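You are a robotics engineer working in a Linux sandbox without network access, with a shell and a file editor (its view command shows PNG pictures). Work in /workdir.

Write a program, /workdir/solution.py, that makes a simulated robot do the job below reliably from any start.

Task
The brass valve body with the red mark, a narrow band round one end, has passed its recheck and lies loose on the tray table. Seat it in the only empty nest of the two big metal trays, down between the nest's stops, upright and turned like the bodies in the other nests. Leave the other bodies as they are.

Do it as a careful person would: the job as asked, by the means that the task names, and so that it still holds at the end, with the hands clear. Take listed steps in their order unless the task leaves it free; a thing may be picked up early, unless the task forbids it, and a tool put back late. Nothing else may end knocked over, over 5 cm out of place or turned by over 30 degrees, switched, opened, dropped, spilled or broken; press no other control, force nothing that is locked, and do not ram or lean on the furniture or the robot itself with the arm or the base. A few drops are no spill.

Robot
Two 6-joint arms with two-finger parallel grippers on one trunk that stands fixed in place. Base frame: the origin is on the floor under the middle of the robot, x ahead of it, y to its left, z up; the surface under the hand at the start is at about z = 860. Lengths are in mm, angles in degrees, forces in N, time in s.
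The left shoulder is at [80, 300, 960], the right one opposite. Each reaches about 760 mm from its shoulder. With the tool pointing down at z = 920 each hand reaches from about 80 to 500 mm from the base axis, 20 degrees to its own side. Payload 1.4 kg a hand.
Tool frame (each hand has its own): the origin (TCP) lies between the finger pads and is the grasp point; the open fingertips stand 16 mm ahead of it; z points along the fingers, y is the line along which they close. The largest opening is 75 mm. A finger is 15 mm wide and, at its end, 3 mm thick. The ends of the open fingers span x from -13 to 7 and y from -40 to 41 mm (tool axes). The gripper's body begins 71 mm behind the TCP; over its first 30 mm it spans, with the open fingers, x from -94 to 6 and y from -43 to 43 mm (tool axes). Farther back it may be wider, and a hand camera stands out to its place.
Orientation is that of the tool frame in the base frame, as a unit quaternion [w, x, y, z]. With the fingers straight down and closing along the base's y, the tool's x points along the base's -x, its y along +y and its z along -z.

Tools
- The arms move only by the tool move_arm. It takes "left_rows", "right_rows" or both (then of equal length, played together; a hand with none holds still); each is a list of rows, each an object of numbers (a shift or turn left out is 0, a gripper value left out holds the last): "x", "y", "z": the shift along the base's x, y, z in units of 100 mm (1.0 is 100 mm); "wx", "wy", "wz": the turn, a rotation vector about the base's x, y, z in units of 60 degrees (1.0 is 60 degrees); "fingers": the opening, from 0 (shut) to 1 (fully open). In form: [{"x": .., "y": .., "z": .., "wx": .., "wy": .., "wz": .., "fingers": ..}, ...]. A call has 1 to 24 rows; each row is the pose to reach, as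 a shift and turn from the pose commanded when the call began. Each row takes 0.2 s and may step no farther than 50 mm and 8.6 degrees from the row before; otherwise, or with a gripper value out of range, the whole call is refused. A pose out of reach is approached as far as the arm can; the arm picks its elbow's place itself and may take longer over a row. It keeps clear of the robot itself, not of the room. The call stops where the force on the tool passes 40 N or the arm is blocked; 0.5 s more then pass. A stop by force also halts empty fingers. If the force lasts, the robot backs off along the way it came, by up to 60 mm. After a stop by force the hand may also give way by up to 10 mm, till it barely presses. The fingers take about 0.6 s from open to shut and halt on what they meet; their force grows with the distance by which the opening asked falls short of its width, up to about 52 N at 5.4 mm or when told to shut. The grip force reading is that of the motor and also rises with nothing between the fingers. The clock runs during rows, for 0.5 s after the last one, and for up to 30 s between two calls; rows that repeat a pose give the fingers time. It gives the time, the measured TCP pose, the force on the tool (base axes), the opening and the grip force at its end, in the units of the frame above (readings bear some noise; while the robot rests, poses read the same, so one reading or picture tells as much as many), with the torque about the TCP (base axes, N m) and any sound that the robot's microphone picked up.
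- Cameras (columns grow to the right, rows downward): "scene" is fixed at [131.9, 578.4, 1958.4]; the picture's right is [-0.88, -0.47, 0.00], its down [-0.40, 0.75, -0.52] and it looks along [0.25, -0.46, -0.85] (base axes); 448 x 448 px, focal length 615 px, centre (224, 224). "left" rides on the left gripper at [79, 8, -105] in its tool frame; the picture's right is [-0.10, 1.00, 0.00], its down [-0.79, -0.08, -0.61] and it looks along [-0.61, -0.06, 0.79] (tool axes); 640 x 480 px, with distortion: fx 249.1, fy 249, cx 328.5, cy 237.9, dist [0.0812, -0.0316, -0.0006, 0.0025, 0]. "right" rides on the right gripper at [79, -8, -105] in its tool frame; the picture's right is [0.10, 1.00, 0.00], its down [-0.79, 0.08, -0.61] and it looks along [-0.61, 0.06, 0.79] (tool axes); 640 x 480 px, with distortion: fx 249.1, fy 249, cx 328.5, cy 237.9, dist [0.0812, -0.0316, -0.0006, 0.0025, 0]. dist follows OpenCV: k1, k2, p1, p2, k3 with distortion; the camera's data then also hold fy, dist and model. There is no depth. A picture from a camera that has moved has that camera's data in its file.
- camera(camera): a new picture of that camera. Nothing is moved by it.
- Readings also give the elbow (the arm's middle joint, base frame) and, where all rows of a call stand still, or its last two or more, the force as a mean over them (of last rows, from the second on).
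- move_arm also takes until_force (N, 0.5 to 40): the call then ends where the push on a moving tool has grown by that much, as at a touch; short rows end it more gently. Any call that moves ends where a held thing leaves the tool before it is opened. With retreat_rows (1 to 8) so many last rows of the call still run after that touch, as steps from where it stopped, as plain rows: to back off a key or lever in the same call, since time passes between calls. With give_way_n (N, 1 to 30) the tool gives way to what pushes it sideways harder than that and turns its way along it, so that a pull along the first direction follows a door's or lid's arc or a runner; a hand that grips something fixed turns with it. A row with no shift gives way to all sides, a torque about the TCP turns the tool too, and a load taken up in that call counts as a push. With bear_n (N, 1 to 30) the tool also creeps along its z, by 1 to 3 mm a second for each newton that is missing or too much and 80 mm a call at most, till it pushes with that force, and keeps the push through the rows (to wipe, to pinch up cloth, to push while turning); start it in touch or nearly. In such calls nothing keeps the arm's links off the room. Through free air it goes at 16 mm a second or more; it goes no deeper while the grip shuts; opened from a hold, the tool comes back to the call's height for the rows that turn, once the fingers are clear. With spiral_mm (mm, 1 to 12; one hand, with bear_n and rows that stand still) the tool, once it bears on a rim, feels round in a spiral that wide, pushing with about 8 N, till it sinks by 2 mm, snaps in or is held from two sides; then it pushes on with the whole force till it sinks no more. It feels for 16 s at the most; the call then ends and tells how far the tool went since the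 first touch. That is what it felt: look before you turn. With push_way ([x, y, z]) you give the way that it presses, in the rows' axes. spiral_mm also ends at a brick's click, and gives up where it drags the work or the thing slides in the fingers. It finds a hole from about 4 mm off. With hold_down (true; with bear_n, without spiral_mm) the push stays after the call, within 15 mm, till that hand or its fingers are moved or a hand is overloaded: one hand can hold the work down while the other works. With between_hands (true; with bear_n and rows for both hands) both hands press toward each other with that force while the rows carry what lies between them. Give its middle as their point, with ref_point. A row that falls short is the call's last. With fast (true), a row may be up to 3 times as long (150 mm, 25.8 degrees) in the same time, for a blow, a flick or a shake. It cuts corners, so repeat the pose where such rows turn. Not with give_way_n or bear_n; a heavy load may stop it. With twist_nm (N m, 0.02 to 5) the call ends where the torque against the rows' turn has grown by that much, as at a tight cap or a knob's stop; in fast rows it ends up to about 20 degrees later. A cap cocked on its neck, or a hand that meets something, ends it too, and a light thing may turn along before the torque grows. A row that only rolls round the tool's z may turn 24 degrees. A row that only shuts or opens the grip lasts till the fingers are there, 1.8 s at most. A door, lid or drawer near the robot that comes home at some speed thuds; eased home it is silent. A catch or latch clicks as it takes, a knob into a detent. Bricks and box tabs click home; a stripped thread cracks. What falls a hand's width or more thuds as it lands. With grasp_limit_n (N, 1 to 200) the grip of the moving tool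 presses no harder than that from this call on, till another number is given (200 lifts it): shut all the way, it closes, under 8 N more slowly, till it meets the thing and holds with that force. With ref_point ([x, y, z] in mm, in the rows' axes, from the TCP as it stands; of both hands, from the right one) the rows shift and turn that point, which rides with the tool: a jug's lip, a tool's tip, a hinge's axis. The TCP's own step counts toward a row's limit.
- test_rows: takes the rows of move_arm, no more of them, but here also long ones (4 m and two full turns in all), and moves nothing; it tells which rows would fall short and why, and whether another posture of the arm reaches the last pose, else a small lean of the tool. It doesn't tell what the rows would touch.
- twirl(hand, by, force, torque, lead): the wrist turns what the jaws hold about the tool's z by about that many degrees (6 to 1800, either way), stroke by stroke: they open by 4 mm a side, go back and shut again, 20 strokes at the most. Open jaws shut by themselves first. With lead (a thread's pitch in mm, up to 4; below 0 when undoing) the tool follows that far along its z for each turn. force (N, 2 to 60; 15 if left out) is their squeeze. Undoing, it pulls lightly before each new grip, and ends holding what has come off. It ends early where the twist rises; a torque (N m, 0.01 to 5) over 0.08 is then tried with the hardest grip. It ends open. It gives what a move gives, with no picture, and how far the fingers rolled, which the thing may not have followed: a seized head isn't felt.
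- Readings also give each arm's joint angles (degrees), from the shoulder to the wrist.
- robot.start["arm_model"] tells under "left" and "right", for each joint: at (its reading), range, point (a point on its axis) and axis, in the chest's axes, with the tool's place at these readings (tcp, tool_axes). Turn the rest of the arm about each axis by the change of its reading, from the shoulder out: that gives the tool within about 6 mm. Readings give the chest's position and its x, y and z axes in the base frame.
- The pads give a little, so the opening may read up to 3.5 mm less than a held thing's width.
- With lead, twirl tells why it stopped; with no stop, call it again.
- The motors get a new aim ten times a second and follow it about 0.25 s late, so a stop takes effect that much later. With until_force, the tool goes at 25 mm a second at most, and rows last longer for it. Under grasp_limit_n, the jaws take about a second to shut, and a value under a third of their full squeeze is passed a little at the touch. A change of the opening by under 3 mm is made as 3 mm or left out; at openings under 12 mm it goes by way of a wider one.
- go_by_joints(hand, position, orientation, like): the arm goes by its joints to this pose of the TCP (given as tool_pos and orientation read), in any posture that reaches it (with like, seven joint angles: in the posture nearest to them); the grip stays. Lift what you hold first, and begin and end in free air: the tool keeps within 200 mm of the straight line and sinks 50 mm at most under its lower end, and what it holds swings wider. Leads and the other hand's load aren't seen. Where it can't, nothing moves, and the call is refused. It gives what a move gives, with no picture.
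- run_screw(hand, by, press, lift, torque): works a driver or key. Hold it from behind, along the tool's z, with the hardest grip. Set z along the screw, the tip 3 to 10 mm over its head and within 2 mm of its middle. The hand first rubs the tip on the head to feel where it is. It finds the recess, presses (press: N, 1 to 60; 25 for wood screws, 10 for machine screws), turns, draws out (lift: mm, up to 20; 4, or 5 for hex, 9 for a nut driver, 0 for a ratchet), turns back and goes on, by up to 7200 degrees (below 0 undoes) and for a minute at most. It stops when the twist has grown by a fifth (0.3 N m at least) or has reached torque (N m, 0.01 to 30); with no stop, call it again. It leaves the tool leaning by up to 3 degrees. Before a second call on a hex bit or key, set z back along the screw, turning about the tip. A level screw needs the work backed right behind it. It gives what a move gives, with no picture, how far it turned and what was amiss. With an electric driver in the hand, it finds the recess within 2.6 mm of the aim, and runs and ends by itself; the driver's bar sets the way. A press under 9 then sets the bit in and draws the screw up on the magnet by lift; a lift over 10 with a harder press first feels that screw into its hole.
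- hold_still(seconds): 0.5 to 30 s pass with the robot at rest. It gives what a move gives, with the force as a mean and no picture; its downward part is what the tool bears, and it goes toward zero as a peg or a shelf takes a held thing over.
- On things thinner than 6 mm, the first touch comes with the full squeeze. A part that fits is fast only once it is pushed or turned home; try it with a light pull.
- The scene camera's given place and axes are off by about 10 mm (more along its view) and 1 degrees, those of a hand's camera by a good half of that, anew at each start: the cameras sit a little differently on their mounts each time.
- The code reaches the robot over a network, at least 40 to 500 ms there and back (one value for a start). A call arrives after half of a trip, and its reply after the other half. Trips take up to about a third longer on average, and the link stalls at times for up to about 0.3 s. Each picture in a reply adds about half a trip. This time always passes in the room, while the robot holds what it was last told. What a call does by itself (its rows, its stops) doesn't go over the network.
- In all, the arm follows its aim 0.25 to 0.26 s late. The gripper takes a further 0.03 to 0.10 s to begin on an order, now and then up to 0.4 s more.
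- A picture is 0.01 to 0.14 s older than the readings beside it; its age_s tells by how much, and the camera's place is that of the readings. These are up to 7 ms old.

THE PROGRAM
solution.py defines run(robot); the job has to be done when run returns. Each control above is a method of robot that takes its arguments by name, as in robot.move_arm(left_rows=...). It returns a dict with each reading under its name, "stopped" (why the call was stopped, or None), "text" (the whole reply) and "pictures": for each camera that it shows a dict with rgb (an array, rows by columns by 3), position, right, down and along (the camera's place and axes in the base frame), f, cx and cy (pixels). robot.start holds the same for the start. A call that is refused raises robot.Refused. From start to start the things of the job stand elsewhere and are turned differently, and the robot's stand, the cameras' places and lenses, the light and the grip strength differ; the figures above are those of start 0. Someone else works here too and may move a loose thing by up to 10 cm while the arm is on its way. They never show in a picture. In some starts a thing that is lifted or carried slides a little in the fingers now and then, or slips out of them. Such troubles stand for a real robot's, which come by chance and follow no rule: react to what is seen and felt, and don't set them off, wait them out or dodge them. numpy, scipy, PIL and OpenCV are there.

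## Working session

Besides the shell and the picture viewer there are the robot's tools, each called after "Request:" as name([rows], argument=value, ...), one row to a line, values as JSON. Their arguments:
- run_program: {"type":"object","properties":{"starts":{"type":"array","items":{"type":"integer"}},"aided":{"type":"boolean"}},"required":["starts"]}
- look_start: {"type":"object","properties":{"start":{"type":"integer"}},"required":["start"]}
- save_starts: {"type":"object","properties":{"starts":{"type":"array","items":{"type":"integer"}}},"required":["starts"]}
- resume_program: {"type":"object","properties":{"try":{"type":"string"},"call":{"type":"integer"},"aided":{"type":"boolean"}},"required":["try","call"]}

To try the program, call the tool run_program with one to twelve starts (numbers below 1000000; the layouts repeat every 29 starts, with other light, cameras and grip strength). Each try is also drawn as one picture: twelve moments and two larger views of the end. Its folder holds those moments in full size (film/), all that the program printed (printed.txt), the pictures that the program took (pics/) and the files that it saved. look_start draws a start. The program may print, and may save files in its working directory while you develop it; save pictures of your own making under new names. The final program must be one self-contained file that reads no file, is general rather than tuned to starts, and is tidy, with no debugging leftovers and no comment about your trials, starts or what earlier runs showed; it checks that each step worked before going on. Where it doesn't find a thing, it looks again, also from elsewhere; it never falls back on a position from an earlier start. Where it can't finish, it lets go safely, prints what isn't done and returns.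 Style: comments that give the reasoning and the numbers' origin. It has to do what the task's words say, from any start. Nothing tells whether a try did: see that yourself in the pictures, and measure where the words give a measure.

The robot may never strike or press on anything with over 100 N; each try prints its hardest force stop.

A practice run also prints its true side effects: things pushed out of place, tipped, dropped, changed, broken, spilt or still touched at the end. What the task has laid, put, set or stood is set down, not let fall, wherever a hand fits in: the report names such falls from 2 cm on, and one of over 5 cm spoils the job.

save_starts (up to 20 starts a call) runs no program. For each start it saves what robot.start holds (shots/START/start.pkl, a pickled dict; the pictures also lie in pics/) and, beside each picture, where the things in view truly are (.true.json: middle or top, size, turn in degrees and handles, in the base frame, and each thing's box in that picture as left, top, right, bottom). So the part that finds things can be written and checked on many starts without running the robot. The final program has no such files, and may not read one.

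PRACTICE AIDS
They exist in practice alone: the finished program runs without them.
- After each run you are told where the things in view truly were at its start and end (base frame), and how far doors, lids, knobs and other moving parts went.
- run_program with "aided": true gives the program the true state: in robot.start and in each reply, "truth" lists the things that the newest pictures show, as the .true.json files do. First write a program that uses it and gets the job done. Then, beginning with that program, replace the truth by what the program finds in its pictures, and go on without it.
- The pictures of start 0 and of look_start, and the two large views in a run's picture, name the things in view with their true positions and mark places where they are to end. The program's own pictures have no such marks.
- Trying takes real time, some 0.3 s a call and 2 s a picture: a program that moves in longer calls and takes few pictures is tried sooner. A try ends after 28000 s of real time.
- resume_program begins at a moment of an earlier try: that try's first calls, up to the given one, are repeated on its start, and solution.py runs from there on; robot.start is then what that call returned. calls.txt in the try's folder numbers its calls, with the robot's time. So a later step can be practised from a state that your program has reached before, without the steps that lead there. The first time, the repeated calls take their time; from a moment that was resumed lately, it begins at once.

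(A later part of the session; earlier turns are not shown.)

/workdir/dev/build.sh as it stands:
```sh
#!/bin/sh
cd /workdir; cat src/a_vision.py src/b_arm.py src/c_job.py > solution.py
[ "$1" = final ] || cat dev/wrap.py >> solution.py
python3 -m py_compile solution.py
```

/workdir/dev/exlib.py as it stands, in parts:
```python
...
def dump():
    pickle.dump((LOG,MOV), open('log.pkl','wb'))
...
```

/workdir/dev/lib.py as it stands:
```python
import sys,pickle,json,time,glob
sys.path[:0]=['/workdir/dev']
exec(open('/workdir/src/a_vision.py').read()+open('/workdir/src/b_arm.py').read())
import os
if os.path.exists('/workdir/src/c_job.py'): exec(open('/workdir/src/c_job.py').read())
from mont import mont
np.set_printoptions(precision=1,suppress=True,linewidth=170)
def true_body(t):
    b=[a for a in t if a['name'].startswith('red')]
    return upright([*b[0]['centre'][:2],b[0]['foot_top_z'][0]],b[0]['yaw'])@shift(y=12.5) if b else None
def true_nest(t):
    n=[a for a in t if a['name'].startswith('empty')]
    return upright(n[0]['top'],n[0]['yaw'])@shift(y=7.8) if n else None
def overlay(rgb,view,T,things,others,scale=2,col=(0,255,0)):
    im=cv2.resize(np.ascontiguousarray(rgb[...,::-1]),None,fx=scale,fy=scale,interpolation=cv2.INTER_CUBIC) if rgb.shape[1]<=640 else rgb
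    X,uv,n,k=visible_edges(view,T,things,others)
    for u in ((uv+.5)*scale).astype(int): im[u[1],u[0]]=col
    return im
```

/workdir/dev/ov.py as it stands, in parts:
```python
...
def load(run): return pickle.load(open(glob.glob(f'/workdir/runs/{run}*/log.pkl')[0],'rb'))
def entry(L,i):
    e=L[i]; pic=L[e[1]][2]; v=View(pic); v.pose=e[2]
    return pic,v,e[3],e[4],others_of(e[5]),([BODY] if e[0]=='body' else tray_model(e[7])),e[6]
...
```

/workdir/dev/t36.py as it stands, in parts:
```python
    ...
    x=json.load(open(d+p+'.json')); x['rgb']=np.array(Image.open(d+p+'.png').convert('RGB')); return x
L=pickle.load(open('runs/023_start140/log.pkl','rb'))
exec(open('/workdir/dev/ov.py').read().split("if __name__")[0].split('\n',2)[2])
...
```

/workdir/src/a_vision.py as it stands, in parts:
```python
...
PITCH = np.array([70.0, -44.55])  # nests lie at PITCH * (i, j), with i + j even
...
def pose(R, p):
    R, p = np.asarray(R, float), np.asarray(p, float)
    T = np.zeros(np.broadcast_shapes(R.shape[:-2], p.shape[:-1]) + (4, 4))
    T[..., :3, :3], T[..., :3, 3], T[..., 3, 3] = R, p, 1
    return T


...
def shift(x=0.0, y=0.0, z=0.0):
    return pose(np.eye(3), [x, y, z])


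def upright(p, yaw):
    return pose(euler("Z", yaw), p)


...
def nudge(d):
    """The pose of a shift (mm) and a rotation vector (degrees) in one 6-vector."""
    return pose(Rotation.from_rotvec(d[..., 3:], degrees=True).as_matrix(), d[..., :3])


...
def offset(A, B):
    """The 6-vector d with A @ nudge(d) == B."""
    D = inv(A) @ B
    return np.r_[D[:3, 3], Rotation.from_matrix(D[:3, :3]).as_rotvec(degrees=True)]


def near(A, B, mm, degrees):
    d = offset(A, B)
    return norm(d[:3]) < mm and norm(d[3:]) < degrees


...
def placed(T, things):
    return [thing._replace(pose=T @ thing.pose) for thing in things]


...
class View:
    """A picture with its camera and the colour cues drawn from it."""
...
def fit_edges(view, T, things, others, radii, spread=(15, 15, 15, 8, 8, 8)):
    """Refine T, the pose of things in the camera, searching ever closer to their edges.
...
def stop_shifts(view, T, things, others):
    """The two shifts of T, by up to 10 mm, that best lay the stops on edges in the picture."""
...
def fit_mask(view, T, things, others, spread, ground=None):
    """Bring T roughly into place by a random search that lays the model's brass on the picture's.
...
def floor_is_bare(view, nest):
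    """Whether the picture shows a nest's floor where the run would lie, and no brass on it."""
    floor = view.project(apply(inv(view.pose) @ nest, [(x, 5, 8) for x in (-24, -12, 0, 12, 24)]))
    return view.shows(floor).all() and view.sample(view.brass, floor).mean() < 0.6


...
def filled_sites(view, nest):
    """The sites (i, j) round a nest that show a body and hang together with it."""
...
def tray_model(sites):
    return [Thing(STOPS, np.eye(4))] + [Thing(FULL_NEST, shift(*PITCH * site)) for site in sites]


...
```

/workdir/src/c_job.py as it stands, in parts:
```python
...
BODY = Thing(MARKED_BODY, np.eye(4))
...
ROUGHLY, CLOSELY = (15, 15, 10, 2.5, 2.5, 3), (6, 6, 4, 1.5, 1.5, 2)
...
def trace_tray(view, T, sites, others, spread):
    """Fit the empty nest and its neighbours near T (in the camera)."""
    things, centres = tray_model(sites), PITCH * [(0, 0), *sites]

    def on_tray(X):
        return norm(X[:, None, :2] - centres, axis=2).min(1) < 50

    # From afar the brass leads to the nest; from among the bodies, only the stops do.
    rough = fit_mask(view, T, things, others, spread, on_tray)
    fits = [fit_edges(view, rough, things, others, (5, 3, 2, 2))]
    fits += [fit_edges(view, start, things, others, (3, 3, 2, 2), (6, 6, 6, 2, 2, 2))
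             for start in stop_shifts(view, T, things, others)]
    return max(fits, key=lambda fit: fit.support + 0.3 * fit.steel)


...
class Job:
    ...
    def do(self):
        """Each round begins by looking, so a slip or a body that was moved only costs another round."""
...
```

View /workdir/dev/a.png

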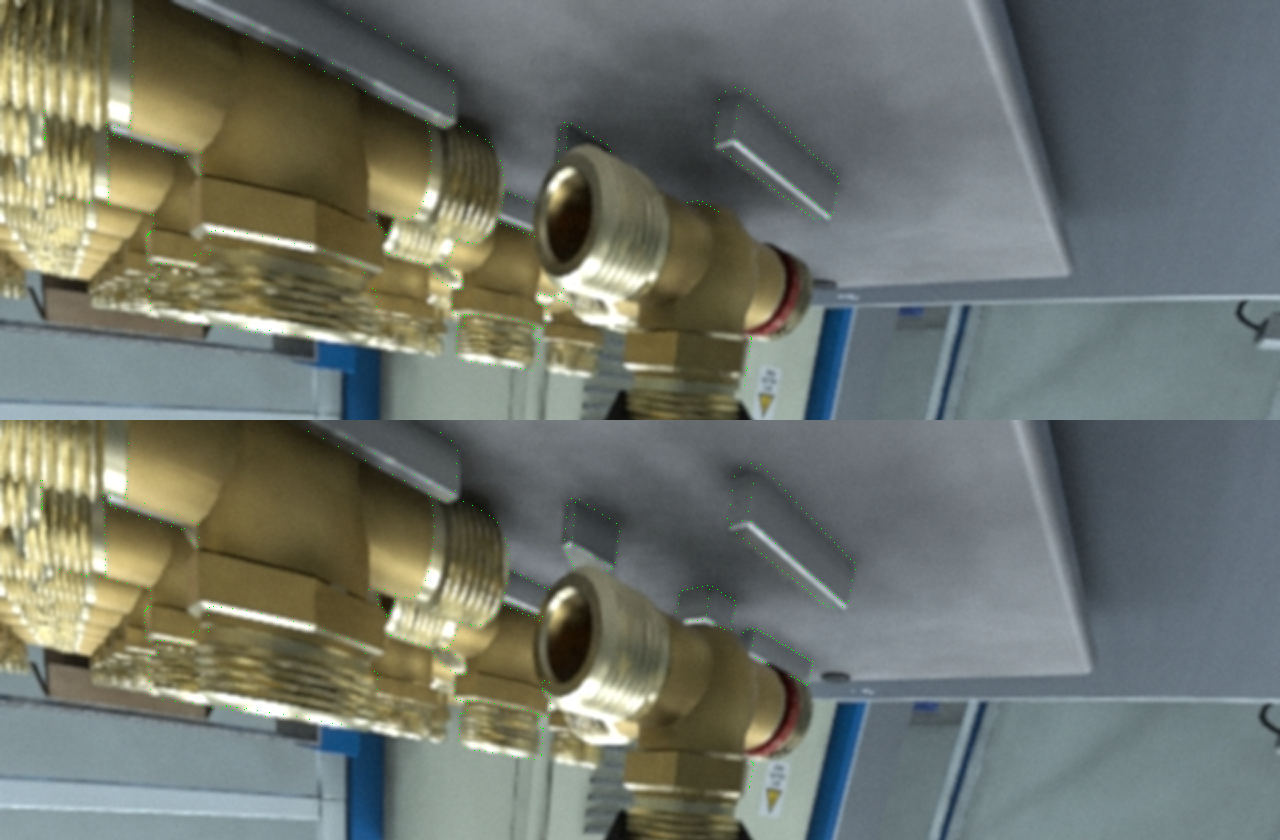

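```bash
cd /workdir; cat > dev/t37.py <<'E'
# how often the hover fit finds the right pose in close-neighbour views, from perturbed priors
exec(open('/workdir/dev/t36.py').read().replace("print(","(lambda *a:0)("))
cases=[]
for (p,vp,T,best,body) in out[1:]:
    v=View(p); v.pose=vp; cases.append(('140',v,best,hand+placed(body,[BODY]),sites))
for run,idx in (('023_start140',(65,73)),('017_start24',(51,57,61,65,72)),('018_start39',(109,122,129))):
    LL=load(run)
    for i in idx:
        _,v,T0,T,oth,_,_=entry(LL,i); cases.append((run+str(i),v,T,oth,LL[i][7]))
part=int(sys.argv[1]); res=[]
for c,(name,v,Tr,oth,sites) in enumerate(cases):
    if c%2!=part: continue
    rng=np.random.default_rng(c); things=tray_model(sites)
    for k in range(8):
        d=rng.normal(size=6)*[2.5,2.5,1.5,.6,.6,.6]; T=Tr@nudge(d)
        rough=fit_mask(v,T,things,oth,CLOSELY,lambda X: norm(X[:,None,:2]-PITCH*[(0,0),*sites],axis=2).min(1)<50)
        F={'rough':fit_edges(v,rough,things,oth,(5,3,2,2)),'stay':fit_edges(v,T,things,oth,(5,3,2,2),(6,6,6,2,2,2))}
        for j,s in enumerate(stop_shifts(v,T,things,oth)): F['s%d'%j]=fit_edges(v,s,things,oth,(3,3,2,2),(6,6,6,2,2,2))
        b=max((F[n] for n in F if n!='stay'),key=lambda f:f.support+.3*f.steel)
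        for j,s in enumerate(stop_shifts(v,b.pose,things,oth)[:1]): F['again']=fit_edges(v,s,things,oth,(3,3,2,2),(6,6,6,2,2,2))
        res.append((name,c,d,{n:(f.support,f.steel,offset(Tr,f.pose)) for n,f in F.items()}))
pickle.dump(res,open(f'dev/r37_{part}.pkl','wb'))
E
(OMP_NUM_THREADS=1 python3 dev/t37.py 0 & OMP_NUM_THREADS=1 python3 dev/t37.py 1; wait)
cat > dev/t38.py <<'E'
import pickle,numpy as np
np.set_printoptions(precision=1,suppress=True,linewidth=200)
R=sum((pickle.load(open(f'dev/r37_{p}.pkl','rb')) for p in (0,1)),[])
for c in sorted({r[1] for r in R}):
    print([r[0] for r in R if r[1]==c][0])
    for names,w in ((('rough','s0','s1'),.3),(('rough','s0','s1','stay'),.3),(('rough','s0','s1','again'),.3)):
        o=[]
        for r in R:
            if r[1]!=c: continue
            f=max((r[3][n] for n in names if n in r[3]),key=lambda f:f[0]+w*f[1]); o.append('%.2f/%.2f/%3.1f'%(f[0],f[1],np.linalg.norm(f[2][:3])))
        print('   ',names[-1].ljust(5),' '.join(o))
E
python3 dev/t38.py
```

```text
140
    s1    0.38/0.58/0.0 0.20/0.57/1.5 0.38/0.60/0.1 0.35/0.59/0.4 0.37/0.59/0.0 0.43/0.61/0.8 0.37/0.53/0.3 0.18/0.49/9.0
    stay  0.46/0.46/0.9 0.20/0.57/1.5 0.38/0.60/0.1 0.39/0.60/0.4 0.37/0.59/0.0 0.43/0.61/0.8 0.44/0.49/0.7 0.18/0.49/9.0
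    again 0.40/0.61/0.0 0.31/0.60/0.1 0.40/0.61/0.0 0.38/0.52/0.3 0.40/0.61/0.0 0.43/0.61/0.8 0.38/0.58/0.0 0.21/0.56/3.7
140
    s1    0.38/0.55/0.2 0.37/0.54/0.3 0.36/0.53/0.2 0.38/0.55/0.2 0.39/0.55/0.0 0.34/0.52/0.4 0.36/0.56/0.1 0.39/0.54/0.0
    stay  0.38/0.55/0.2 0.44/0.65/0.4 0.36/0.53/0.2 0.45/0.64/0.4 0.39/0.55/0.0 0.34/0.52/0.4 0.34/0.62/0.5 0.42/0.55/0.5
    again 0.39/0.56/0.0 0.39/0.53/0.1 0.40/0.52/0.1 0.39/0.54/0.0 0.39/0.55/0.0 0.38/0.54/0.1 0.40/0.55/0.0 0.39/0.54/0.0
023_start14065
    s1    0.22/0.54/6.9 0.45/0.65/0.3 0.42/0.66/0.1 0.42/0.64/0.1 0.31/0.32/5.4 0.42/0.66/0.1 0.33/0.61/1.3 0.41/0.65/0.2
    stay  0.38/0.46/0.8 0.47/0.68/0.6 0.48/0.67/0.7 0.47/0.66/0.7 0.31/0.32/5.4 0.42/0.66/0.1 0.43/0.63/0.2 0.45/0.56/0.6
    again 0.24/0.58/3.9 0.45/0.65/0.3 0.42/0.67/0.2 0.43/0.67/0.2 0.43/0.65/0.2 0.43/0.66/0.2 0.40/0.65/0.2 0.42/0.67/0.1
023_start14073
    s1    0.34/0.71/1.0 0.24/0.48/4.4 0.33/0.69/1.0 0.24/0.72/0.8 0.37/0.75/0.6 0.37/0.72/0.6 0.34/0.72/0.9 0.34/0.69/1.0
    stay  0.34/0.71/1.0 0.24/0.48/4.4 0.41/0.79/0.2 0.35/0.38/1.8 0.37/0.75/0.6 0.37/0.72/0.6 0.34/0.72/0.9 0.41/0.81/0.2
    again 0.34/0.72/0.9 0.34/0.71/1.0 0.34/0.72/1.0 0.36/0.72/0.6 0.37/0.75/0.6 0.37/0.72/0.6 0.34/0.74/1.0 0.34/0.69/1.0
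017_start2451
    s1    0.32/0.64/0.0 0.36/0.63/0.5 0.24/0.38/5.1 0.34/0.64/0.1 0.30/0.62/0.1 0.31/0.65/0.0 0.31/0.66/0.0 0.32/0.62/0.0
    stay  0.37/0.70/0.3 0.36/0.63/0.5 0.24/0.38/5.1 0.38/0.72/0.3 0.37/0.73/0.3 0.35/0.57/0.1 0.40/0.74/0.3 0.39/0.69/0.6
    again 0.33/0.63/0.1 0.36/0.63/0.5 0.24/0.42/1.0 0.34/0.64/0.1 0.33/0.62/0.0 0.31/0.65/0.0 0.34/0.61/0.0 0.33/0.64/0.1
017_start2457
    s1    0.39/0.69/0.3 0.38/0.69/0.3 0.41/0.71/0.4 0.41/0.66/0.3 0.39/0.55/0.0 0.38/0.53/0.1 0.40/0.59/0.1 0.41/0.67/0.3
    stay  0.41/0.70/0.5 0.40/0.72/0.5 0.41/0.71/0.4 0.41/0.66/0.3 0.39/0.55/0.0 0.38/0.53/0.1 0.40/0.59/0.1 0.41/0.67/0.3
    again 0.39/0.69/0.3 0.38/0.69/0.3 0.41/0.71/0.4 0.41/0.66/0.3 0.39/0.55/0.0 0.38/0.55/0.0 0.40/0.59/0.1 0.41/0.67/0.3
017_start2461
    s1    0.38/0.65/0.2 0.36/0.62/0.4 0.29/0.64/1.1 0.37/0.64/0.0 0.38/0.64/0.1 0.39/0.65/0.2 0.30/0.62/0.7 0.39/0.62/0.4
    stay  0.38/0.65/0.2 0.43/0.73/0.3 0.44/0.73/0.3 0.37/0.64/0.0 0.38/0.64/0.1 0.41/0.63/0.1 0.44/0.70/0.3 0.44/0.70/0.3
    again 0.38/0.65/0.2 0.36/0.64/0.1 0.37/0.64/0.0 0.37/0.64/0.0 0.38/0.64/0.1 0.39/0.65/0.2 0.37/0.64/0.2 0.39/0.62/0.4
017_start2465
    s1    0.31/0.63/0.0 0.31/0.63/0.0 0.30/0.60/0.1 0.32/0.58/0.2 0.32/0.63/0.0 0.33/0.62/0.0 0.32/0.62/0.0 0.33/0.62/0.0
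    stay  0.34/0.68/0.2 0.34/0.68/0.2 0.34/0.65/0.3 0.32/0.58/0.2 0.32/0.63/0.0 0.33/0.62/0.0 0.33/0.69/0.2 0.33/0.62/0.0
    again 0.32/0.62/0.0 0.32/0.61/0.1 0.31/0.61/0.1 0.31/0.61/0.1 0.32/0.63/0.0 0.33/0.62/0.0 0.32/0.62/0.0 0.33/0.62/0.0
017_start2472
    s1    0.37/0.65/5.4 0.37/0.61/5.4 0.32/0.50/5.2 0.34/0.67/5.2 0.36/0.68/5.4 0.34/0.67/5.4 0.39/0.43/0.3 0.39/0.45/0.1
    stay  0.37/0.65/5.4 0.37/0.65/5.5 0.32/0.50/5.2 0.38/0.63/5.2 0.36/0.68/5.4 0.34/0.67/5.4 0.39/0.43/0.3 0.39/0.45/0.1
    again 0.37/0.65/5.4 0.37/0.61/5.4 0.32/0.53/5.1 0.35/0.65/5.2 0.36/0.68/5.4 0.35/0.66/5.3 0.39/0.43/0.3 0.39/0.45/0.1
018_start39109
    s1    0.36/0.58/0.1 0.34/0.56/0.1 0.35/0.56/0.1 0.28/0.56/0.2 0.36/0.59/0.1 0.33/0.56/0.1 0.35/0.58/0.0 0.22/0.54/4.3
    stay  0.36/0.58/0.1 0.32/0.68/1.0 0.35/0.56/0.1 0.31/0.54/0.1 0.41/0.68/0.5 0.33/0.56/0.1 0.41/0.66/0.6 0.35/0.70/0.4
    again 0.36/0.58/0.1 0.34/0.56/0.1 0.35/0.56/0.1 0.35/0.58/0.1 0.36/0.59/0.1 0.35/0.59/0.1 0.35/0.58/0.0 0.27/0.51/1.0
018_start39122
    s1    0.35/0.62/0.3 0.35/0.62/0.4 0.34/0.56/1.0 0.34/0.62/0.3 0.35/0.60/0.1 0.33/0.63/0.0 0.35/0.62/0.3 0.29/0.61/0.9
    stay  0.35/0.62/0.3 0.37/0.63/0.9 0.34/0.56/1.0 0.36/0.61/0.4 0.41/0.56/1.1 0.39/0.57/1.1 0.38/0.64/1.1 0.31/0.57/0.2
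    again 0.35/0.62/0.3 0.35/0.62/0.4 0.37/0.61/0.3 0.35/0.62/0.7 0.35/0.60/0.1 0.34/0.62/0.6 0.35/0.62/0.3 0.34/0.62/0.5
018_start39129
    s1    0.36/0.71/1.8 0.36/0.70/0.1 0.40/0.75/2.0 0.36/0.70/0.1 0.38/0.71/1.4 0.39/0.71/1.9 0.37/0.71/0.1 0.36/0.77/1.9
    stay  0.41/0.54/2.3 0.36/0.70/0.1 0.40/0.75/2.0 0.42/0.54/2.3 0.38/0.71/1.4 0.39/0.71/1.9 0.37/0.71/0.1 0.36/0.77/1.9
    again 0.37/0.69/2.2 0.36/0.70/0.1 0.40/0.75/2.0 0.36/0.70/0.1 0.38/0.71/1.4 0.39/0.71/1.9 0.37/0.71/0.1 0.36/0.77/1.9
```

```bash
cd /workdir; cat > dev/t39.py <<'E'
exec(open('/workdir/dev/t37.py').read().split("part=int")[0])
part=int(sys.argv[1]); res=[]
for c,(name,v,Tr,oth,sites) in enumerate(cases):
    if c%2!=part: continue
    rng=np.random.default_rng(c); things=tray_model(sites)
    for k in range(12):
        d=rng.normal(size=6)*[2.5,2.5,1.5,.6,.6,.6]; T=Tr@nudge(d)
        rough=fit_mask(v,T,things,oth,CLOSELY,lambda X: norm(X[:,None,:2]-PITCH*[(0,0),*sites],axis=2).min(1)<50)
        tight=(6,6,6,2,2,2); key=lambda f:f.support+.3*f.steel
        A=max([fit_edges(v,rough,things,oth,(5,3,2,2))]+[fit_edges(v,s,things,oth,(3,3,2,2),tight) for s in stop_shifts(v,T,things,oth)],key=key)
        F={'A':A}
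        F['polish']=fit_edges(v,A.pose,things,oth,(5,3,2,2),tight)
        F['stay']=fit_edges(v,T,things,oth,(5,3,2,2),tight)
        for j,s in enumerate(stop_shifts(v,A.pose,things,oth)): F['g%d'%j]=fit_edges(v,s,things,oth,(5,3,2,2),tight)
        res.append((name,c,d,{n:(f.support,f.steel,offset(Tr,f.pose)) for n,f in F.items()}))
pickle.dump(res,open(f'dev/r37_{part}.pkl','wb'))
E
(OMP_NUM_THREADS=1 python3 dev/t39.py 0 & OMP_NUM_THREADS=1 python3 dev/t39.py 1; wait)
cat > dev/t38.py <<'E'
import pickle,numpy as np
R=sum((pickle.load(open(f'dev/r37_{p}.pkl','rb')) for p in (0,1)),[])
# reference: best merit of all fits of a case
ref={}
for c in {r[1] for r in R}:
    ref[c]=max((f for r in R if r[1]==c for f in r[3].values()),key=lambda f:f[0]+.5*f[1])
for names in (('A',),('A','polish'),('A','stay'),('A','g0','g1'),('A','g0','g1','stay'),('A','g0','g1','polish'),('A','g0','g1','polish','stay')):
  for w in (.3,.5):
    o=[]
    for r in R:
        f=max((r[3][n] for n in names if n in r[3]),key=lambda f:f[0]+w*f[1]); o.append((f[0],f[1],np.linalg.norm(f[2][:3]-ref[r[1]][2][:3])))
    o=np.array(o); ok=o[:,0]>=.3
    print(str(names).ljust(42),w,'n',len(o),'rejected',(~ok).sum(),'accepted but >2.5mm off',(ok&(o[:,2]>2.5)).sum(),'>1.5',(ok&(o[:,2]>1.5)).sum(),'mean sup %.3f'%o[:,0].mean())
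E
python3 dev/t38.py
```

```text
('A',)                                     0.3 n 144 rejected 18 accepted but >2.5mm off 5 >1.5 13 mean sup 0.350
('A',)                                     0.5 n 144 rejected 18 accepted but >2.5mm off 5 >1.5 13 mean sup 0.350
('A', 'polish')                            0.3 n 144 rejected 6 accepted but >2.5mm off 10 >1.5 13 mean sup 0.398
('A', 'polish')                            0.5 n 144 rejected 6 accepted but >2.5mm off 7 >1.5 13 mean sup 0.396
('A', 'stay')                              0.3 n 144 rejected 8 accepted but >2.5mm off 6 >1.5 13 mean sup 0.372
('A', 'stay')                              0.5 n 144 rejected 9 accepted but >2.5mm off 4 >1.5 11 mean sup 0.370
('A', 'g0', 'g1')                          0.3 n 144 rejected 3 accepted but >2.5mm off 3 >1.5 10 mean sup 0.398
('A', 'g0', 'g1')                          0.5 n 144 rejected 3 accepted but >2.5mm off 3 >1.5 10 mean sup 0.397
('A', 'g0', 'g1', 'stay')                  0.3 n 144 rejected 3 accepted but >2.5mm off 3 >1.5 9 mean sup 0.400
('A', 'g0', 'g1', 'stay')                  0.5 n 144 rejected 3 accepted but >2.5mm off 2 >1.5 9 mean sup 0.399
('A', 'g0', 'g1', 'polish')                0.3 n 144 rejected 3 accepted but >2.5mm off 7 >1.5 11 mean sup 0.404
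('A', 'g0', 'g1', 'polish')                0.5 n 144 rejected 3 accepted but >2.5mm off 4 >1.5 11 mean sup 0.402
('A', 'g0', 'g1', 'polish', 'stay')        0.3 n 144 rejected 3 accepted but >2.5mm off 6 >1.5 10 mean sup 0.406
('A', 'g0', 'g1', 'polish', 'stay')        0.5 n 144 rejected 3 accepted but >2.5mm off 3 >1.5 10 mean sup 0.403
```

```bash
cd /workdir; python3 - <<'E'
p='src/c_job.py'
s=open(p).read()
a='''    # From afar the brass leads to the nest; from among the bodies, only the stops do.
    rough = fit_mask(view, T, things, others, spread, on_tray)
    fits = [fit_edges(view, rough, things, others, (5, 3, 2, 2))]
    fits += [fit_edges(view, start, things, others, (3, 3, 2, 2), (6, 6, 6, 2, 2, 2))
             for start in stop_shifts(view, T, things, others)]
    return max(fits, key=lambda fit: fit.support + 0.3 * fit.steel)
'''
b='''    def better_by_stops(best, around, radii):
        fits = [fit_edges(view, start, things, others, radii, (6, 6, 6, 2, 2, 2))
                for start in stop_shifts(view, around, things, others)]
        return max([best] + fits, key=lambda fit: fit.support + 0.3 * fit.steel)

    # From afar the brass leads to the nest; from among the bodies, only the stops do.
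    rough = fit_mask(view, T, things, others, spread, on_tray)
    best = better_by_stops(fit_edges(view, rough, things, others, (5, 3, 2, 2)), T, (3, 3, 2, 2))
    # Right behind a neighbour, a small misfit makes many pixels: a weak fit gets a second search.
    return best if best.support > 0.45 else better_by_stops(best, best.pose, (5, 3, 2, 2))
'''
assert s.count(a)==1
open(p,'w').write(s.replace(a,b))
E
dev/build.sh final
cat > dev/t40.py <<'E'
# logged tray fits that were weak: what does the second search make of them?
exec(open('/workdir/dev/ov.py').read().split("if __name__")[0])
import re
part=int(sys.argv[1]); n=0
for f in sorted(glob.glob('runs/01[6-9]_*/trace.txt'))[part::2]:
    rows=[(int(m[1]),float(m[2]),float(m[3])) for m in re.finditer(r'  tray (\d+) sup ([\d.]+) steel ([\d.]+)',open(f).read())]
    weak=[r for r in rows if r[1]<=.45]
    if not weak or not os.path.exists(f[:-9]+'log.pkl'): continue
    L=pickle.load(open(f[:-9]+'log.pkl','rb'))
    for i,su,st in weak:
        if L[i][6]!=ROUGHLY: continue
        _,v,T0,T,oth,_,spread=entry(L,i)
        good=[r for r in rows if L[r[0]][1]==L[i][1] and r[1]>.4 and r[2]>.6]
        g=trace_tray(v,T0,L[i][7],oth,spread)
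        off=norm(offset(L[good[0][0]][4],g.pose)[:3]).round(1) if good else None
        print(f[5:-10],i,'old',su,st,'new',round(g.support,2),round(g.steel,2),'off from right fit',off,'ACCEPT' if g.support>=.3 and g.steel>=.6 else '')
E
(OMP_NUM_THREADS=1 python3 dev/t40.py 0 > dev/r1.txt & OMP_NUM_THREADS=1 python3 dev/t40.py 1 > dev/r2.txt; wait); cat dev/r1.txt dev/r2.txt | cut -c1-110
```

```text
017_start25 9 old 0.41 0.32 new 0.41 0.32 off from right fit 83.1 
```

```bash
cd /workdir; cat > dev/t41.py <<'E'
# surveys from wrong guesses: is a wrong nest ever accepted?
exec(open('/workdir/dev/ov.py').read().split("if __name__")[0])
part=int(sys.argv[1]); wrong=[]; n=0; right=0
for f in sorted(glob.glob('runs/01[7-9]_*/log.pkl'))[part::2][:10]:
    L=pickle.load(open(f,'rb'))
    i=next(i for i,e in enumerate(L) if e[0]=='tray' and e[6]==ROUGHLY)
    _,v,T0,T,oth,_,_=entry(L,i)
    for G in (T@upright([0,0,0],180),T@shift(140),T@shift(-140),T@shift(70,44.5),T@shift(-70,-44.5),T@shift(-70,44.5)@upright([0,0,0],180)):
        sites=filled_sites(v,v.pose@G)
        if not sites: continue
        g=trace_tray(v,G,sites,oth,ROUGHLY); n+=1
        if near(g.pose,T,5,5): right+=1; continue
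        wrong.append((round(g.support,2),round(g.steel,2),bool(floor_is_bare(v,v.pose@g.pose)),f[5:-8],offset(T,g.pose).round()))
print(n,'guesses,',right,'led to the right nest; accepted wrong:',[w for w in wrong if w[0]>=.3 and w[1]>=.6 and w[2]])
for w in sorted([w for w in wrong if w[2]],key=lambda w:-w[1])[:5]: print('  ',w)
E
(OMP_NUM_THREADS=1 python3 dev/t41.py 0 > dev/r1.txt 2>&1 & OMP_NUM_THREADS=1 python3 dev/t41.py 1 > dev/r2.txt 2>&1; wait); cat dev/r1.txt dev/r2.txt | cut -c1-250
```

```text
60 guesses, 0 led to the right nest; accepted wrong: []
   (np.float64(0.43), np.float64(0.42), True, '019_start59', array([ -1.,  -2.,   1.,  -0.,  -1., 180.]))
   (np.float64(0.48), np.float64(0.41), True, '019_start41', array([ -1.,  -2.,  -1.,   0.,   1., 180.]))
   (np.float64(0.47), np.float64(0.4), True, '018_start35', array([  0.,  -1.,   0.,   0.,   0., 180.]))
   (np.float64(0.49), np.float64(0.39), True, '018_start39', array([ -0.,  -0.,  -0.,   0.,   0., 180.]))
   (np.float64(0.59), np.float64(0.38), True, '018_start42', array([69., 47.,  0., -1., -0.,  1.]))
60 guesses, 0 led to the right nest; accepted wrong: []
   (np.float64(0.53), np.float64(0.44), True, '017_start25', array([70., 47.,  1., -1., -0.,  1.]))
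   (np.float64(0.5), np.float64(0.41), True, '017_start25', array([  -1.,   -1.,   -0.,    0.,   -1., -180.]))
   (np.float64(0.51), np.float64(0.39), True, '018_start43', array([ -0.,  -1.,  -1.,   1.,   0., 180.]))
   (np.float64(0.63), np.float64(0.37), True, '018_start57', array([69., 42., -2., -0.,  0., -0.]))
   (np.float64(0.42), np.float64(0.35), True, '017_start27', array([ -1.,  -1.,  -1.,   0.,   0., 180.]))
```

Request:
run_program(starts=[141], aided=false)

```text
start 141: the program ran to its end; ended at 148 s after 62 calls; force stops 0; side effects: none; picture: runs/024_start141/film.png
truly, at the start (base frame, mm): red-marked valve body middle [499.0, 125.0, 885.0], turned 2.0 degrees; empty tray nest top [641.0, 61.0, 880.0], turned 90.0 degrees; brass valve body middle [646.0, -218.0, 905.0], turned 92.0 degrees; brass valve body middle [646.0, -401.0, 905.0], turned 90.0 degrees; brass valve body middle [690.0, -331.0, 905.0], turned 91.0 degrees; brass valve body middle [690.0, -149.0, 905.0], turned 89.0 degrees; brass valve body middle [646.0, -78.0, 905.0], turned 91.0 degrees; brass valve body middle [690.0, 131.0, 905.0], turned 92.0 degrees; brass valve body middle [690.0, -472.0, 905.0], turned 89.0 degrees; brass valve body middle [646.0, -542.0, 905.0], turned 88.0 degrees; brass valve body middle [735.0, -219.0, 905.0], turned 88.0 degrees; brass valve body middle [735.0, -401.0, 905.0], turned 92.0 degrees; brass valve body middle [780.0, -332.0, 905.0], turned 91.0 degrees; brass valve body middle [735.0, -80.0, 905.0], turned 89.0 degrees; brass valve body middle [780.0, -150.0, 905.0], turned 88.0 degrees; brass valve body middle [735.0, 61.0, 905.0], turned 91.0 degrees
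truly, at the end (base frame, mm): red-marked valve body middle [648.0, 61.0, 905.0], turned 89.0 degrees; empty tray nest top [641.0, 61.0, 880.0], turned 90.0 degrees; brass valve body middle [646.0, -401.0, 905.0], turned 90.0 degrees; brass valve body middle [646.0, -542.0, 905.0], turned 88.0 degrees; brass valve body middle [646.0, -218.0, 905.0], turned 92.0 degrees; brass valve body middle [690.0, -331.0, 905.0], turned 91.0 degrees; brass valve body middle [690.0, -472.0, 905.0], turned 89.0 degrees; brass valve body middle [735.0, -401.0, 905.0], turned 92.0 degrees
Starting over: stopped in row 12 (left hand): the held thing left the tool; the commanded pose is now the measured one
The marked body is seated in the nest.
```

Request:
run_program(starts=[169,170,175,184,196,202,211,237,305,418,1234,56789], aided=false)

```text
start 169: the program ran to its end; ended at 166 s after 58 calls; force stops 0; side effects: none; picture: runs/025_start169/film.png
truly, at the start (base frame, mm): red-marked valve body middle [444.0, -14.0, 885.0], turned 10.0 degrees; empty tray nest top [691.0, -39.0, 880.0], turned 90.0 degrees; brass valve body middle [696.0, -318.0, 905.0], turned 92.0 degrees; brass valve body middle [696.0, -178.0, 905.0], turned 91.0 degrees; brass valve body middle [740.0, -249.0, 905.0], turned 89.0 degrees; brass valve body middle [696.0, -501.0, 905.0], turned 90.0 degrees; brass valve body middle [740.0, -431.0, 905.0], turned 91.0 degrees; brass valve body middle [740.0, -109.0, 905.0], turned 91.0 degrees; brass valve body middle [785.0, -180.0, 905.0], turned 89.0 degrees; brass valve body middle [830.0, -250.0, 905.0], turned 88.0 degrees; brass valve body middle [740.0, 31.0, 905.0], turned 92.0 degrees; brass valve body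 middle [785.0, -501.0, 905.0], turned 92.0 degrees; brass valve body middle [740.0, -572.0, 905.0], turned 89.0 degrees; brass valve body middle [830.0, -432.0, 905.0], turned 91.0 degrees; brass valve body middle [696.0, -642.0, 905.0], turned 88.0 degrees
truly, at the end (base frame, mm): red-marked valve body middle [698.0, -42.0, 905.0], turned 91.0 degrees; empty tray nest top [691.0, -39.0, 880.0], turned 90.0 degrees; brass valve body middle [696.0, -318.0, 905.0], turned 92.0 degrees; brass valve body middle [696.0, -501.0, 905.0], turned 90.0 degrees
The marked body is seated in the nest.

start 170: the program ran to its end; ended at 127 s after 49 calls; force stops 0; side effects: none; picture: runs/025_start170/film.png
truly, at the start (base frame, mm): red-marked valve body middle [499.0, 125.0, 885.0], turned 2.0 degrees; empty tray nest top [641.0, 61.0, 880.0], turned 90.0 degrees; brass valve body middle [646.0, -218.0, 905.0], turned 92.0 degrees; brass valve body middle [646.0, -401.0, 905.0], turned 90.0 degrees; brass valve body middle [690.0, -331.0, 905.0], turned 91.0 degrees; brass valve body middle [690.0, -149.0, 905.0], turned 89.0 degrees; brass valve body middle [646.0, -78.0, 905.0], turned 91.0 degrees; brass valve body middle [690.0, 131.0, 905.0], turned 92.0 degrees; brass valve body middle [690.0, -472.0, 905.0], turned 89.0 degrees; brass valve body middle [646.0, -542.0, 905.0], turned 88.0 degrees; brass valve body middle [735.0, -219.0, 905.0], turned 88.0 degrees; brass valve body middle [780.0, -332.0, 905.0], turned 91.0 degrees; brass valve body middle [735.0, -80.0, 905.0], turned 89.0 degrees; brass valve body middle [780.0, -150.0, 905.0], turned 88.0 degrees; brass valve body middle [735.0, 61.0, 905.0], turned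 91.0 degrees; brass valve body middle [735.0, -541.0, 905.0], turned 90.0 degrees
truly, at the end (base frame, mm): red-marked valve body middle [646.0, 62.0, 905.0], turned 91.0 degrees; empty tray nest top [641.0, 61.0, 880.0], turned 90.0 degrees; brass valve body middle [646.0, -401.0, 905.0], turned 90.0 degrees; brass valve body middle [646.0, -542.0, 905.0], turned 88.0 degrees; brass valve body middle [646.0, -218.0, 905.0], turned 92.0 degrees; brass valve body middle [690.0, -331.0, 905.0], turned 91.0 degrees; brass valve body middle [690.0, -472.0, 905.0], turned 89.0 degrees; brass valve body middle [735.0, -401.0, 905.0], turned 92.0 degrees
The marked body is seated in the nest.

start 175: the program ran to its end; ended at 119 s after 44 calls; force stops 0; side effects: none; picture: runs/025_start175/film.png
truly, at the start (base frame, mm): red-marked valve body middle [459.0, -65.0, 885.0], turned 47.0 degrees; empty tray nest top [741.0, 11.0, 880.0], turned 90.0 degrees; brass valve body middle [746.0, -268.0, 905.0], turned 92.0 degrees; brass valve body middle [746.0, -451.0, 905.0], turned 90.0 degrees; brass valve body middle [746.0, -128.0, 905.0], turned 91.0 degrees; brass valve body middle [790.0, -381.0, 905.0], turned 91.0 degrees; brass valve body middle [790.0, -199.0, 905.0], turned 89.0 degrees; brass valve body middle [835.0, -269.0, 905.0], turned 88.0 degrees; brass valve body middle [790.0, 81.0, 905.0], turned 92.0 degrees; brass valve body middle [790.0, -522.0, 905.0], turned 89.0 degrees; brass valve body middle [746.0, -592.0, 905.0], turned 88.0 degrees
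truly, at the end (base frame, mm): red-marked valve body middle [745.0, 15.0, 905.0], turned 91.0 degrees; empty tray nest top [741.0, 11.0, 880.0], turned 90.0 degrees
The marked body is seated in the nest.

start 184: the program ran to its end; ended at 156 s after 64 calls; force stops 0; side effects: none; picture: runs/025_start184/film.png
truly, at the start (base frame, mm): red-marked valve body middle [521.0, -70.0, 885.0], turned -78.0 degrees; empty tray nest top [641.0, 11.0, 880.0], turned 90.0 degrees; brass valve body middle [646.0, -268.0, 905.0], turned 92.0 degrees; brass valve body middle [646.0, -451.0, 905.0], turned 90.0 degrees; brass valve body middle [646.0, -128.0, 905.0], turned 91.0 degrees; brass valve body middle [690.0, -199.0, 905.0], turned 89.0 degrees; brass valve body middle [690.0, 81.0, 905.0], turned 92.0 degrees; brass valve body middle [690.0, -522.0, 905.0], turned 89.0 degrees; brass valve body middle [735.0, -451.0, 905.0], turned 92.0 degrees; brass valve body middle [735.0, -130.0, 905.0], turned 89.0 degrees; brass valve body middle [690.0, -59.0, 905.0], turned 91.0 degrees; brass valve body middle [646.0, -592.0, 905.0], turned 88.0 degrees; brass valve body middle [780.0, -200.0, 905.0], turned 88.0 degrees; brass valve body middle [824.0, -268.0, 905.0], turned 92.0 degrees; brass valve body middle [780.0, 80.0, 905.0], turned 89.0 degrees; brass valve body middle [780.0, -522.0, 905.0], turned 89.0 degrees
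truly, at the end (base frame, mm): red-marked valve body middle [647.0, 9.0, 905.0], turned 91.0 degrees; empty tray nest top [641.0, 11.0, 880.0], turned 90.0 degrees; brass valve body middle [646.0, -451.0, 905.0], turned 90.0 degrees; brass valve body middle [646.0, -268.0, 905.0], turned 92.0 degrees; brass valve body middle [690.0, -381.0, 905.0], turned 91.0 degrees; brass valve body middle [646.0, -592.0, 905.0], turned 88.0 degrees; brass valve body middle [690.0, -522.0, 905.0], turned 89.0 degrees; brass valve body middle [646.0, -128.0, 905.0], turned 91.0 degrees; brass valve body middle [690.0, -199.0, 905.0], turned 89.0 degrees
The marked body is seated in the nest.

start 196: the program ran to its end; ended at 181 s after 74 calls; force stops 0; side effects: none; picture: runs/025_start196/film.png
truly, at the start (base frame, mm): red-marked valve body middle [514.0, -180.0, 885.0], turned 36.0 degrees; empty tray nest top [658.0, 108.0, 880.0], turned 135.0 degrees; brass valve body middle [643.0, 192.0, 905.0], turned 137.0 degrees; brass valve body middle [707.0, 254.0, 905.0], turned 134.0 degrees; brass valve body middle [724.0, 174.0, 905.0], turned 136.0 degrees; brass valve body middle [770.0, 318.0, 905.0], turned 134.0 degrees; brass valve body middle [787.0, 237.0, 905.0], turned 136.0 degrees; brass valve body middle [742.0, 93.0, 905.0], turned 136.0 degrees; brass valve body middle [805.0, 156.0, 905.0], turned 135.0 degrees; brass valve body middle [833.0, 381.0, 905.0], turned 134.0 degrees; brass valve body middle [850.0, 300.0, 905.0], turned 137.0 degrees
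truly, at the end (base frame, mm): red-marked valve body middle [661.0, 112.0, 905.0], turned 135.0 degrees; empty tray nest top [658.0, 108.0, 880.0], turned 135.0 degrees; brass valve body middle [643.0, 192.0, 905.0], turned 137.0 degrees; brass valve body middle [707.0, 254.0, 905.0], turned 134.0 degrees
The marked body is seated in the nest.

start 202: the program ran to its end; ended at 217 s after 86 calls; force stops 0; side effects: none; picture: runs/025_start202/film.png
truly, at the start (base frame, mm): red-marked valve body middle [619.0, -147.0, 885.0], turned -35.0 degrees; empty tray nest top [658.0, 178.0, 880.0], turned 135.0 degrees; brass valve body middle [643.0, 263.0, 905.0], turned 137.0 degrees; brass valve body middle [707.0, 325.0, 905.0], turned 134.0 degrees; brass valve body middle [724.0, 245.0, 905.0], turned 136.0 degrees; brass valve body middle [742.0, 163.0, 905.0], turned 136.0 degrees; brass valve body middle [787.0, 308.0, 905.0], turned 136.0 degrees; brass valve body middle [805.0, 227.0, 905.0], turned 135.0 degrees; brass valve body middle [759.0, 83.0, 905.0], turned 136.0 degrees
truly, at the end (base frame, mm): red-marked valve body middle [663.0, 181.0, 905.0], turned 134.0 degrees; empty tray nest top [658.0, 178.0, 880.0], turned 135.0 degrees; brass valve body middle [643.0, 263.0, 905.0], turned 137.0 degrees; brass valve body middle [707.0, 325.0, 905.0], turned 134.0 degrees
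Starting over: stopped in row 20 (left hand): the held thing left the tool; the commanded pose is now the measured one
The marked body is seated in the nest.

start 211: the program ran to its end; ended at 219 s after 86 calls; force stops 0; side effects: none; picture: runs/025_start211/film.png
truly, at the start (base frame, mm): red-marked valve body middle [368.0, -132.0, 885.0], turned -155.0 degrees; empty tray nest top [641.0, -39.0, 880.0], turned 90.0 degrees; brass valve body middle [646.0, -318.0, 905.0], turned 92.0 degrees; brass valve body middle [646.0, -178.0, 905.0], turned 91.0 degrees; brass valve body middle [690.0, -249.0, 905.0], turned 89.0 degrees; brass valve body middle [646.0, -501.0, 905.0], turned 90.0 degrees; brass valve body middle [690.0, -431.0, 905.0], turned 91.0 degrees; brass valve body middle [735.0, -319.0, 905.0], turned 88.0 degrees; brass valve body middle [690.0, -109.0, 905.0], turned 91.0 degrees; brass valve body middle [735.0, -180.0, 905.0], turned 89.0 degrees; brass valve body middle [780.0, -250.0, 905.0], turned 88.0 degrees; brass valve body middle [735.0, -501.0, 905.0], turned 92.0 degrees; brass valve body middle [690.0, -572.0, 905.0], turned 89.0 degrees; brass valve body middle [780.0, -432.0, 905.0], turned 91.0 degrees; brass valve body middle [690.0, 31.0, 905.0], turned 92.0 degrees; brass valve body middle [646.0, -642.0, 905.0], turned 88.0 degrees
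truly, at the end (base frame, mm): red-marked valve body middle [645.0, -44.0, 905.0], turned 88.0 degrees; empty tray nest top [641.0, -39.0, 880.0], turned 90.0 degrees; brass valve body middle [646.0, -318.0, 905.0], turned 92.0 degrees; brass valve body middle [646.0, -501.0, 905.0], turned 90.0 degrees; brass valve body middle [690.0, -431.0, 905.0], turned 91.0 degrees; brass valve body middle [646.0, -178.0, 905.0], turned 91.0 degrees; brass valve body middle [690.0, -249.0, 905.0], turned 89.0 degrees
Starting over: stopped in row 6 (right hand): the held thing left the tool; the commanded pose is now the measured one
The marked body is seated in the nest.

start 237: the program ran to its end; ended at 102 s after 41 calls; force stops 0; side effects: none; picture: runs/025_start237/film.png
truly, at the start (base frame, mm): red-marked valve body middle [441.0, 19.0, 885.0], turned 78.0 degrees; empty tray nest top [691.0, 61.0, 880.0], turned 90.0 degrees; brass valve body middle [696.0, -218.0, 905.0], turned 92.0 degrees; brass valve body middle [740.0, -331.0, 905.0], turned 91.0 degrees; brass valve body middle [696.0, -78.0, 905.0], turned 91.0 degrees; brass valve body middle [740.0, -149.0, 905.0], turned 89.0 degrees; brass valve body middle [740.0, 131.0, 905.0], turned 92.0 degrees; brass valve body middle [696.0, -542.0, 905.0], turned 88.0 degrees; brass valve body middle [785.0, -219.0, 905.0], turned 88.0 degrees; brass valve body middle [830.0, -332.0, 905.0], turned 91.0 degrees; brass valve body middle [785.0, -80.0, 905.0], turned 89.0 degrees; brass valve body middle [740.0, -9.0, 905.0], turned 91.0 degrees
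truly, at the end (base frame, mm): red-marked valve body middle [696.0, 62.0, 905.0], turned 90.0 degrees; empty tray nest top [691.0, 61.0, 880.0], turned 90.0 degrees; brass valve body middle [696.0, -401.0, 905.0], turned 90.0 degrees; brass valve body middle [696.0, -542.0, 905.0], turned 88.0 degrees; brass valve body middle [696.0, -218.0, 905.0], turned 92.0 degrees; brass valve body middle [740.0, -331.0, 905.0], turned 91.0 degrees
The marked body is seated in the nest.

start 305: the program ran to its end; ended at 130 s after 51 calls; force stops 0; side effects: none; picture: runs/025_start305/film.png
truly, at the start (base frame, mm): red-marked valve body middle [455.0, -25.0, 885.0], turned 22.0 degrees; empty tray nest top [691.0, 11.0, 880.0], turned 90.0 degrees; brass valve body middle [696.0, -268.0, 905.0], turned 92.0 degrees; brass valve body middle [696.0, -451.0, 905.0], turned 90.0 degrees; brass valve body middle [696.0, -128.0, 905.0], turned 91.0 degrees; brass valve body middle [740.0, -381.0, 905.0], turned 91.0 degrees; brass valve body middle [740.0, -199.0, 905.0], turned 89.0 degrees; brass valve body middle [785.0, -269.0, 905.0], turned 88.0 degrees; brass valve body middle [740.0, -522.0, 905.0], turned 89.0 degrees; brass valve body middle [740.0, 81.0, 905.0], turned 92.0 degrees; brass valve body middle [785.0, -451.0, 905.0], turned 92.0 degrees; brass valve body middle [696.0, -592.0, 905.0], turned 88.0 degrees; brass valve body middle [740.0, -59.0, 905.0], turned 91.0 degrees; brass valve body middle [785.0, -130.0, 905.0], turned 89.0 degrees; brass valve body middle [830.0, -382.0, 905.0], turned 91.0 degrees; brass valve body middle [830.0, -200.0, 905.0], turned 88.0 degrees
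truly, at the end (base frame, mm): red-marked valve body middle [695.0, 12.0, 905.0], turned 91.0 degrees; empty tray nest top [691.0, 11.0, 880.0], turned 90.0 degrees; brass valve body middle [696.0, -451.0, 905.0], turned 90.0 degrees; brass valve body middle [696.0, -268.0, 905.0], turned 92.0 degrees; brass valve body middle [740.0, -381.0, 905.0], turned 91.0 degrees
The marked body is seated in the nest.

start 418: the program ran to its end; ended at 230 s after 125 calls; force stops 0; side effects: none; picture: runs/025_start418/film.png
truly, at the start (base frame, mm): red-marked valve body middle [385.0, 60.0, 885.0], turned -41.0 degrees; empty tray nest top [641.0, 11.0, 880.0], turned 90.0 degrees; brass valve body middle [646.0, -268.0, 905.0], turned 92.0 degrees; brass valve body middle [646.0, -451.0, 905.0], turned 90.0 degrees; brass valve body middle [646.0, -128.0, 905.0], turned 91.0 degrees; brass valve body middle [690.0, -199.0, 905.0], turned 89.0 degrees; brass valve body middle [690.0, -522.0, 905.0], turned 89.0 degrees; brass valve body middle [690.0, 81.0, 905.0], turned 92.0 degrees; brass valve body middle [735.0, -451.0, 905.0], turned 92.0 degrees; brass valve body middle [735.0, -130.0, 905.0], turned 89.0 degrees; brass valve body middle [646.0, -592.0, 905.0], turned 88.0 degrees; brass valve body middle [690.0, -59.0, 905.0], turned 91.0 degrees; brass valve body middle [780.0, -200.0, 905.0], turned 88.0 degrees; brass valve body middle [824.0, -268.0, 905.0], turned 92.0 degrees; brass valve body middle [780.0, -522.0, 905.0], turned 89.0 degrees; brass valve body middle [780.0, 80.0, 905.0], turned 89.0 degrees
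truly, at the end (base frame, mm): red-marked valve body middle [648.0, 13.0, 905.0], turned 91.0 degrees; empty tray nest top [641.0, 11.0, 880.0], turned 90.0 degrees; brass valve body middle [646.0, -451.0, 905.0], turned 90.0 degrees; brass valve body middle [646.0, -268.0, 905.0], turned 92.0 degrees; brass valve body middle [690.0, -381.0, 905.0], turned 91.0 degrees; brass valve body middle [646.0, -592.0, 905.0], turned 88.0 degrees; brass valve body middle [690.0, -522.0, 905.0], turned 89.0 degrees; brass valve body middle [646.0, -128.0, 905.0], turned 91.0 degrees; brass valve body middle [690.0, -199.0, 905.0], turned 89.0 degrees; brass valve body middle [735.0, -451.0, 905.0], turned 92.0 degrees
Starting over: stopped in row 7 (left hand): the held thing left the tool; the commanded pose is now the measured one
Starting over: stopped in row 8 (left hand): the held thing left the tool; the commanded pose is now the measured one
The marked body is seated in the nest.

start 1234: the program ran to its end; ended at 219 s after 88 calls; force stops 0; side effects: none; picture: runs/025_start1234/film.png
truly, at the start (base frame, mm): red-marked valve body middle [494.0, -28.0, 885.0], turned -113.0 degrees; empty tray nest top [641.0, 11.0, 880.0], turned 90.0 degrees; brass valve body middle [646.0, -268.0, 905.0], turned 92.0 degrees; brass valve body middle [646.0, -451.0, 905.0], turned 90.0 degrees; brass valve body middle [646.0, -128.0, 905.0], turned 91.0 degrees; brass valve body middle [690.0, -199.0, 905.0], turned 89.0 degrees; brass valve body middle [735.0, -269.0, 905.0], turned 88.0 degrees; brass valve body middle [690.0, 81.0, 905.0], turned 92.0 degrees; brass valve body middle [690.0, -522.0, 905.0], turned 89.0 degrees; brass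 valve body middle [735.0, -451.0, 905.0], turned 92.0 degrees; brass valve body middle [735.0, -130.0, 905.0], turned 89.0 degrees; brass valve body middle [690.0, -59.0, 905.0], turned 91.0 degrees; brass valve body middle [646.0, -592.0, 905.0], turned 88.0 degrees; brass valve body middle [780.0, -200.0, 905.0], turned 88.0 degrees; brass valve body middle [824.0, -268.0, 905.0], turned 92.0 degrees; brass valve body middle [780.0, 80.0, 905.0], turned 89.0 degrees
truly, at the end (base frame, mm): red-marked valve body middle [647.0, 8.0, 905.0], turned 90.0 degrees; empty tray nest top [641.0, 11.0, 880.0], turned 90.0 degrees; brass valve body middle [646.0, -451.0, 905.0], turned 90.0 degrees; brass valve body middle [646.0, -268.0, 905.0], turned 92.0 degrees; brass valve body middle [690.0, -381.0, 905.0], turned 91.0 degrees; brass valve body middle [646.0, -592.0, 905.0], turned 88.0 degrees; brass valve body middle [690.0, -522.0, 905.0], turned 89.0 degrees; brass valve body middle [646.0, -128.0, 905.0], turned 91.0 degrees; brass valve body middle [690.0, -199.0, 905.0], turned 89.0 degrees
Starting over: stopped in row 15 (right hand): the held thing left the tool; the commanded pose is now the measured one
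The marked body is seated in the nest.

start 56789: the program ran to its end; ended at 105 s after 46 calls; force stops 0; side effects: none; picture: runs/025_start56789/film.png
truly, at the start (base frame, mm): red-marked valve body middle [432.0, 33.0, 885.0], turned 175.0 degrees; empty tray nest top [691.0, -39.0, 880.0], turned 90.0 degrees; brass valve body middle [696.0, -318.0, 905.0], turned 92.0 degrees; brass valve body middle [696.0, -178.0, 905.0], turned 91.0 degrees; brass valve body middle [740.0, -249.0, 905.0], turned 89.0 degrees; brass valve body middle [696.0, -501.0, 905.0], turned 90.0 degrees; brass valve body middle [785.0, -319.0, 905.0], turned 88.0 degrees; brass valve body middle [740.0, -109.0, 905.0], turned 91.0 degrees; brass valve body middle [785.0, -180.0, 905.0], turned 89.0 degrees; brass valve body middle [740.0, 31.0, 905.0], turned 92.0 degrees; brass valve body middle [830.0, -250.0, 905.0], turned 88.0 degrees; brass valve body middle [785.0, -501.0, 905.0], turned 92.0 degrees; brass valve body middle [740.0, -572.0, 905.0], turned 89.0 degrees
truly, at the end (base frame, mm): red-marked valve body middle [695.0, -40.0, 905.0], turned 90.0 degrees; empty tray nest top [691.0, -39.0, 880.0], turned 90.0 degrees; brass valve body middle [696.0, -318.0, 905.0], turned 92.0 degrees; brass valve body middle [696.0, -501.0, 905.0], turned 90.0 degrees
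The marked body is seated in the nest.
```

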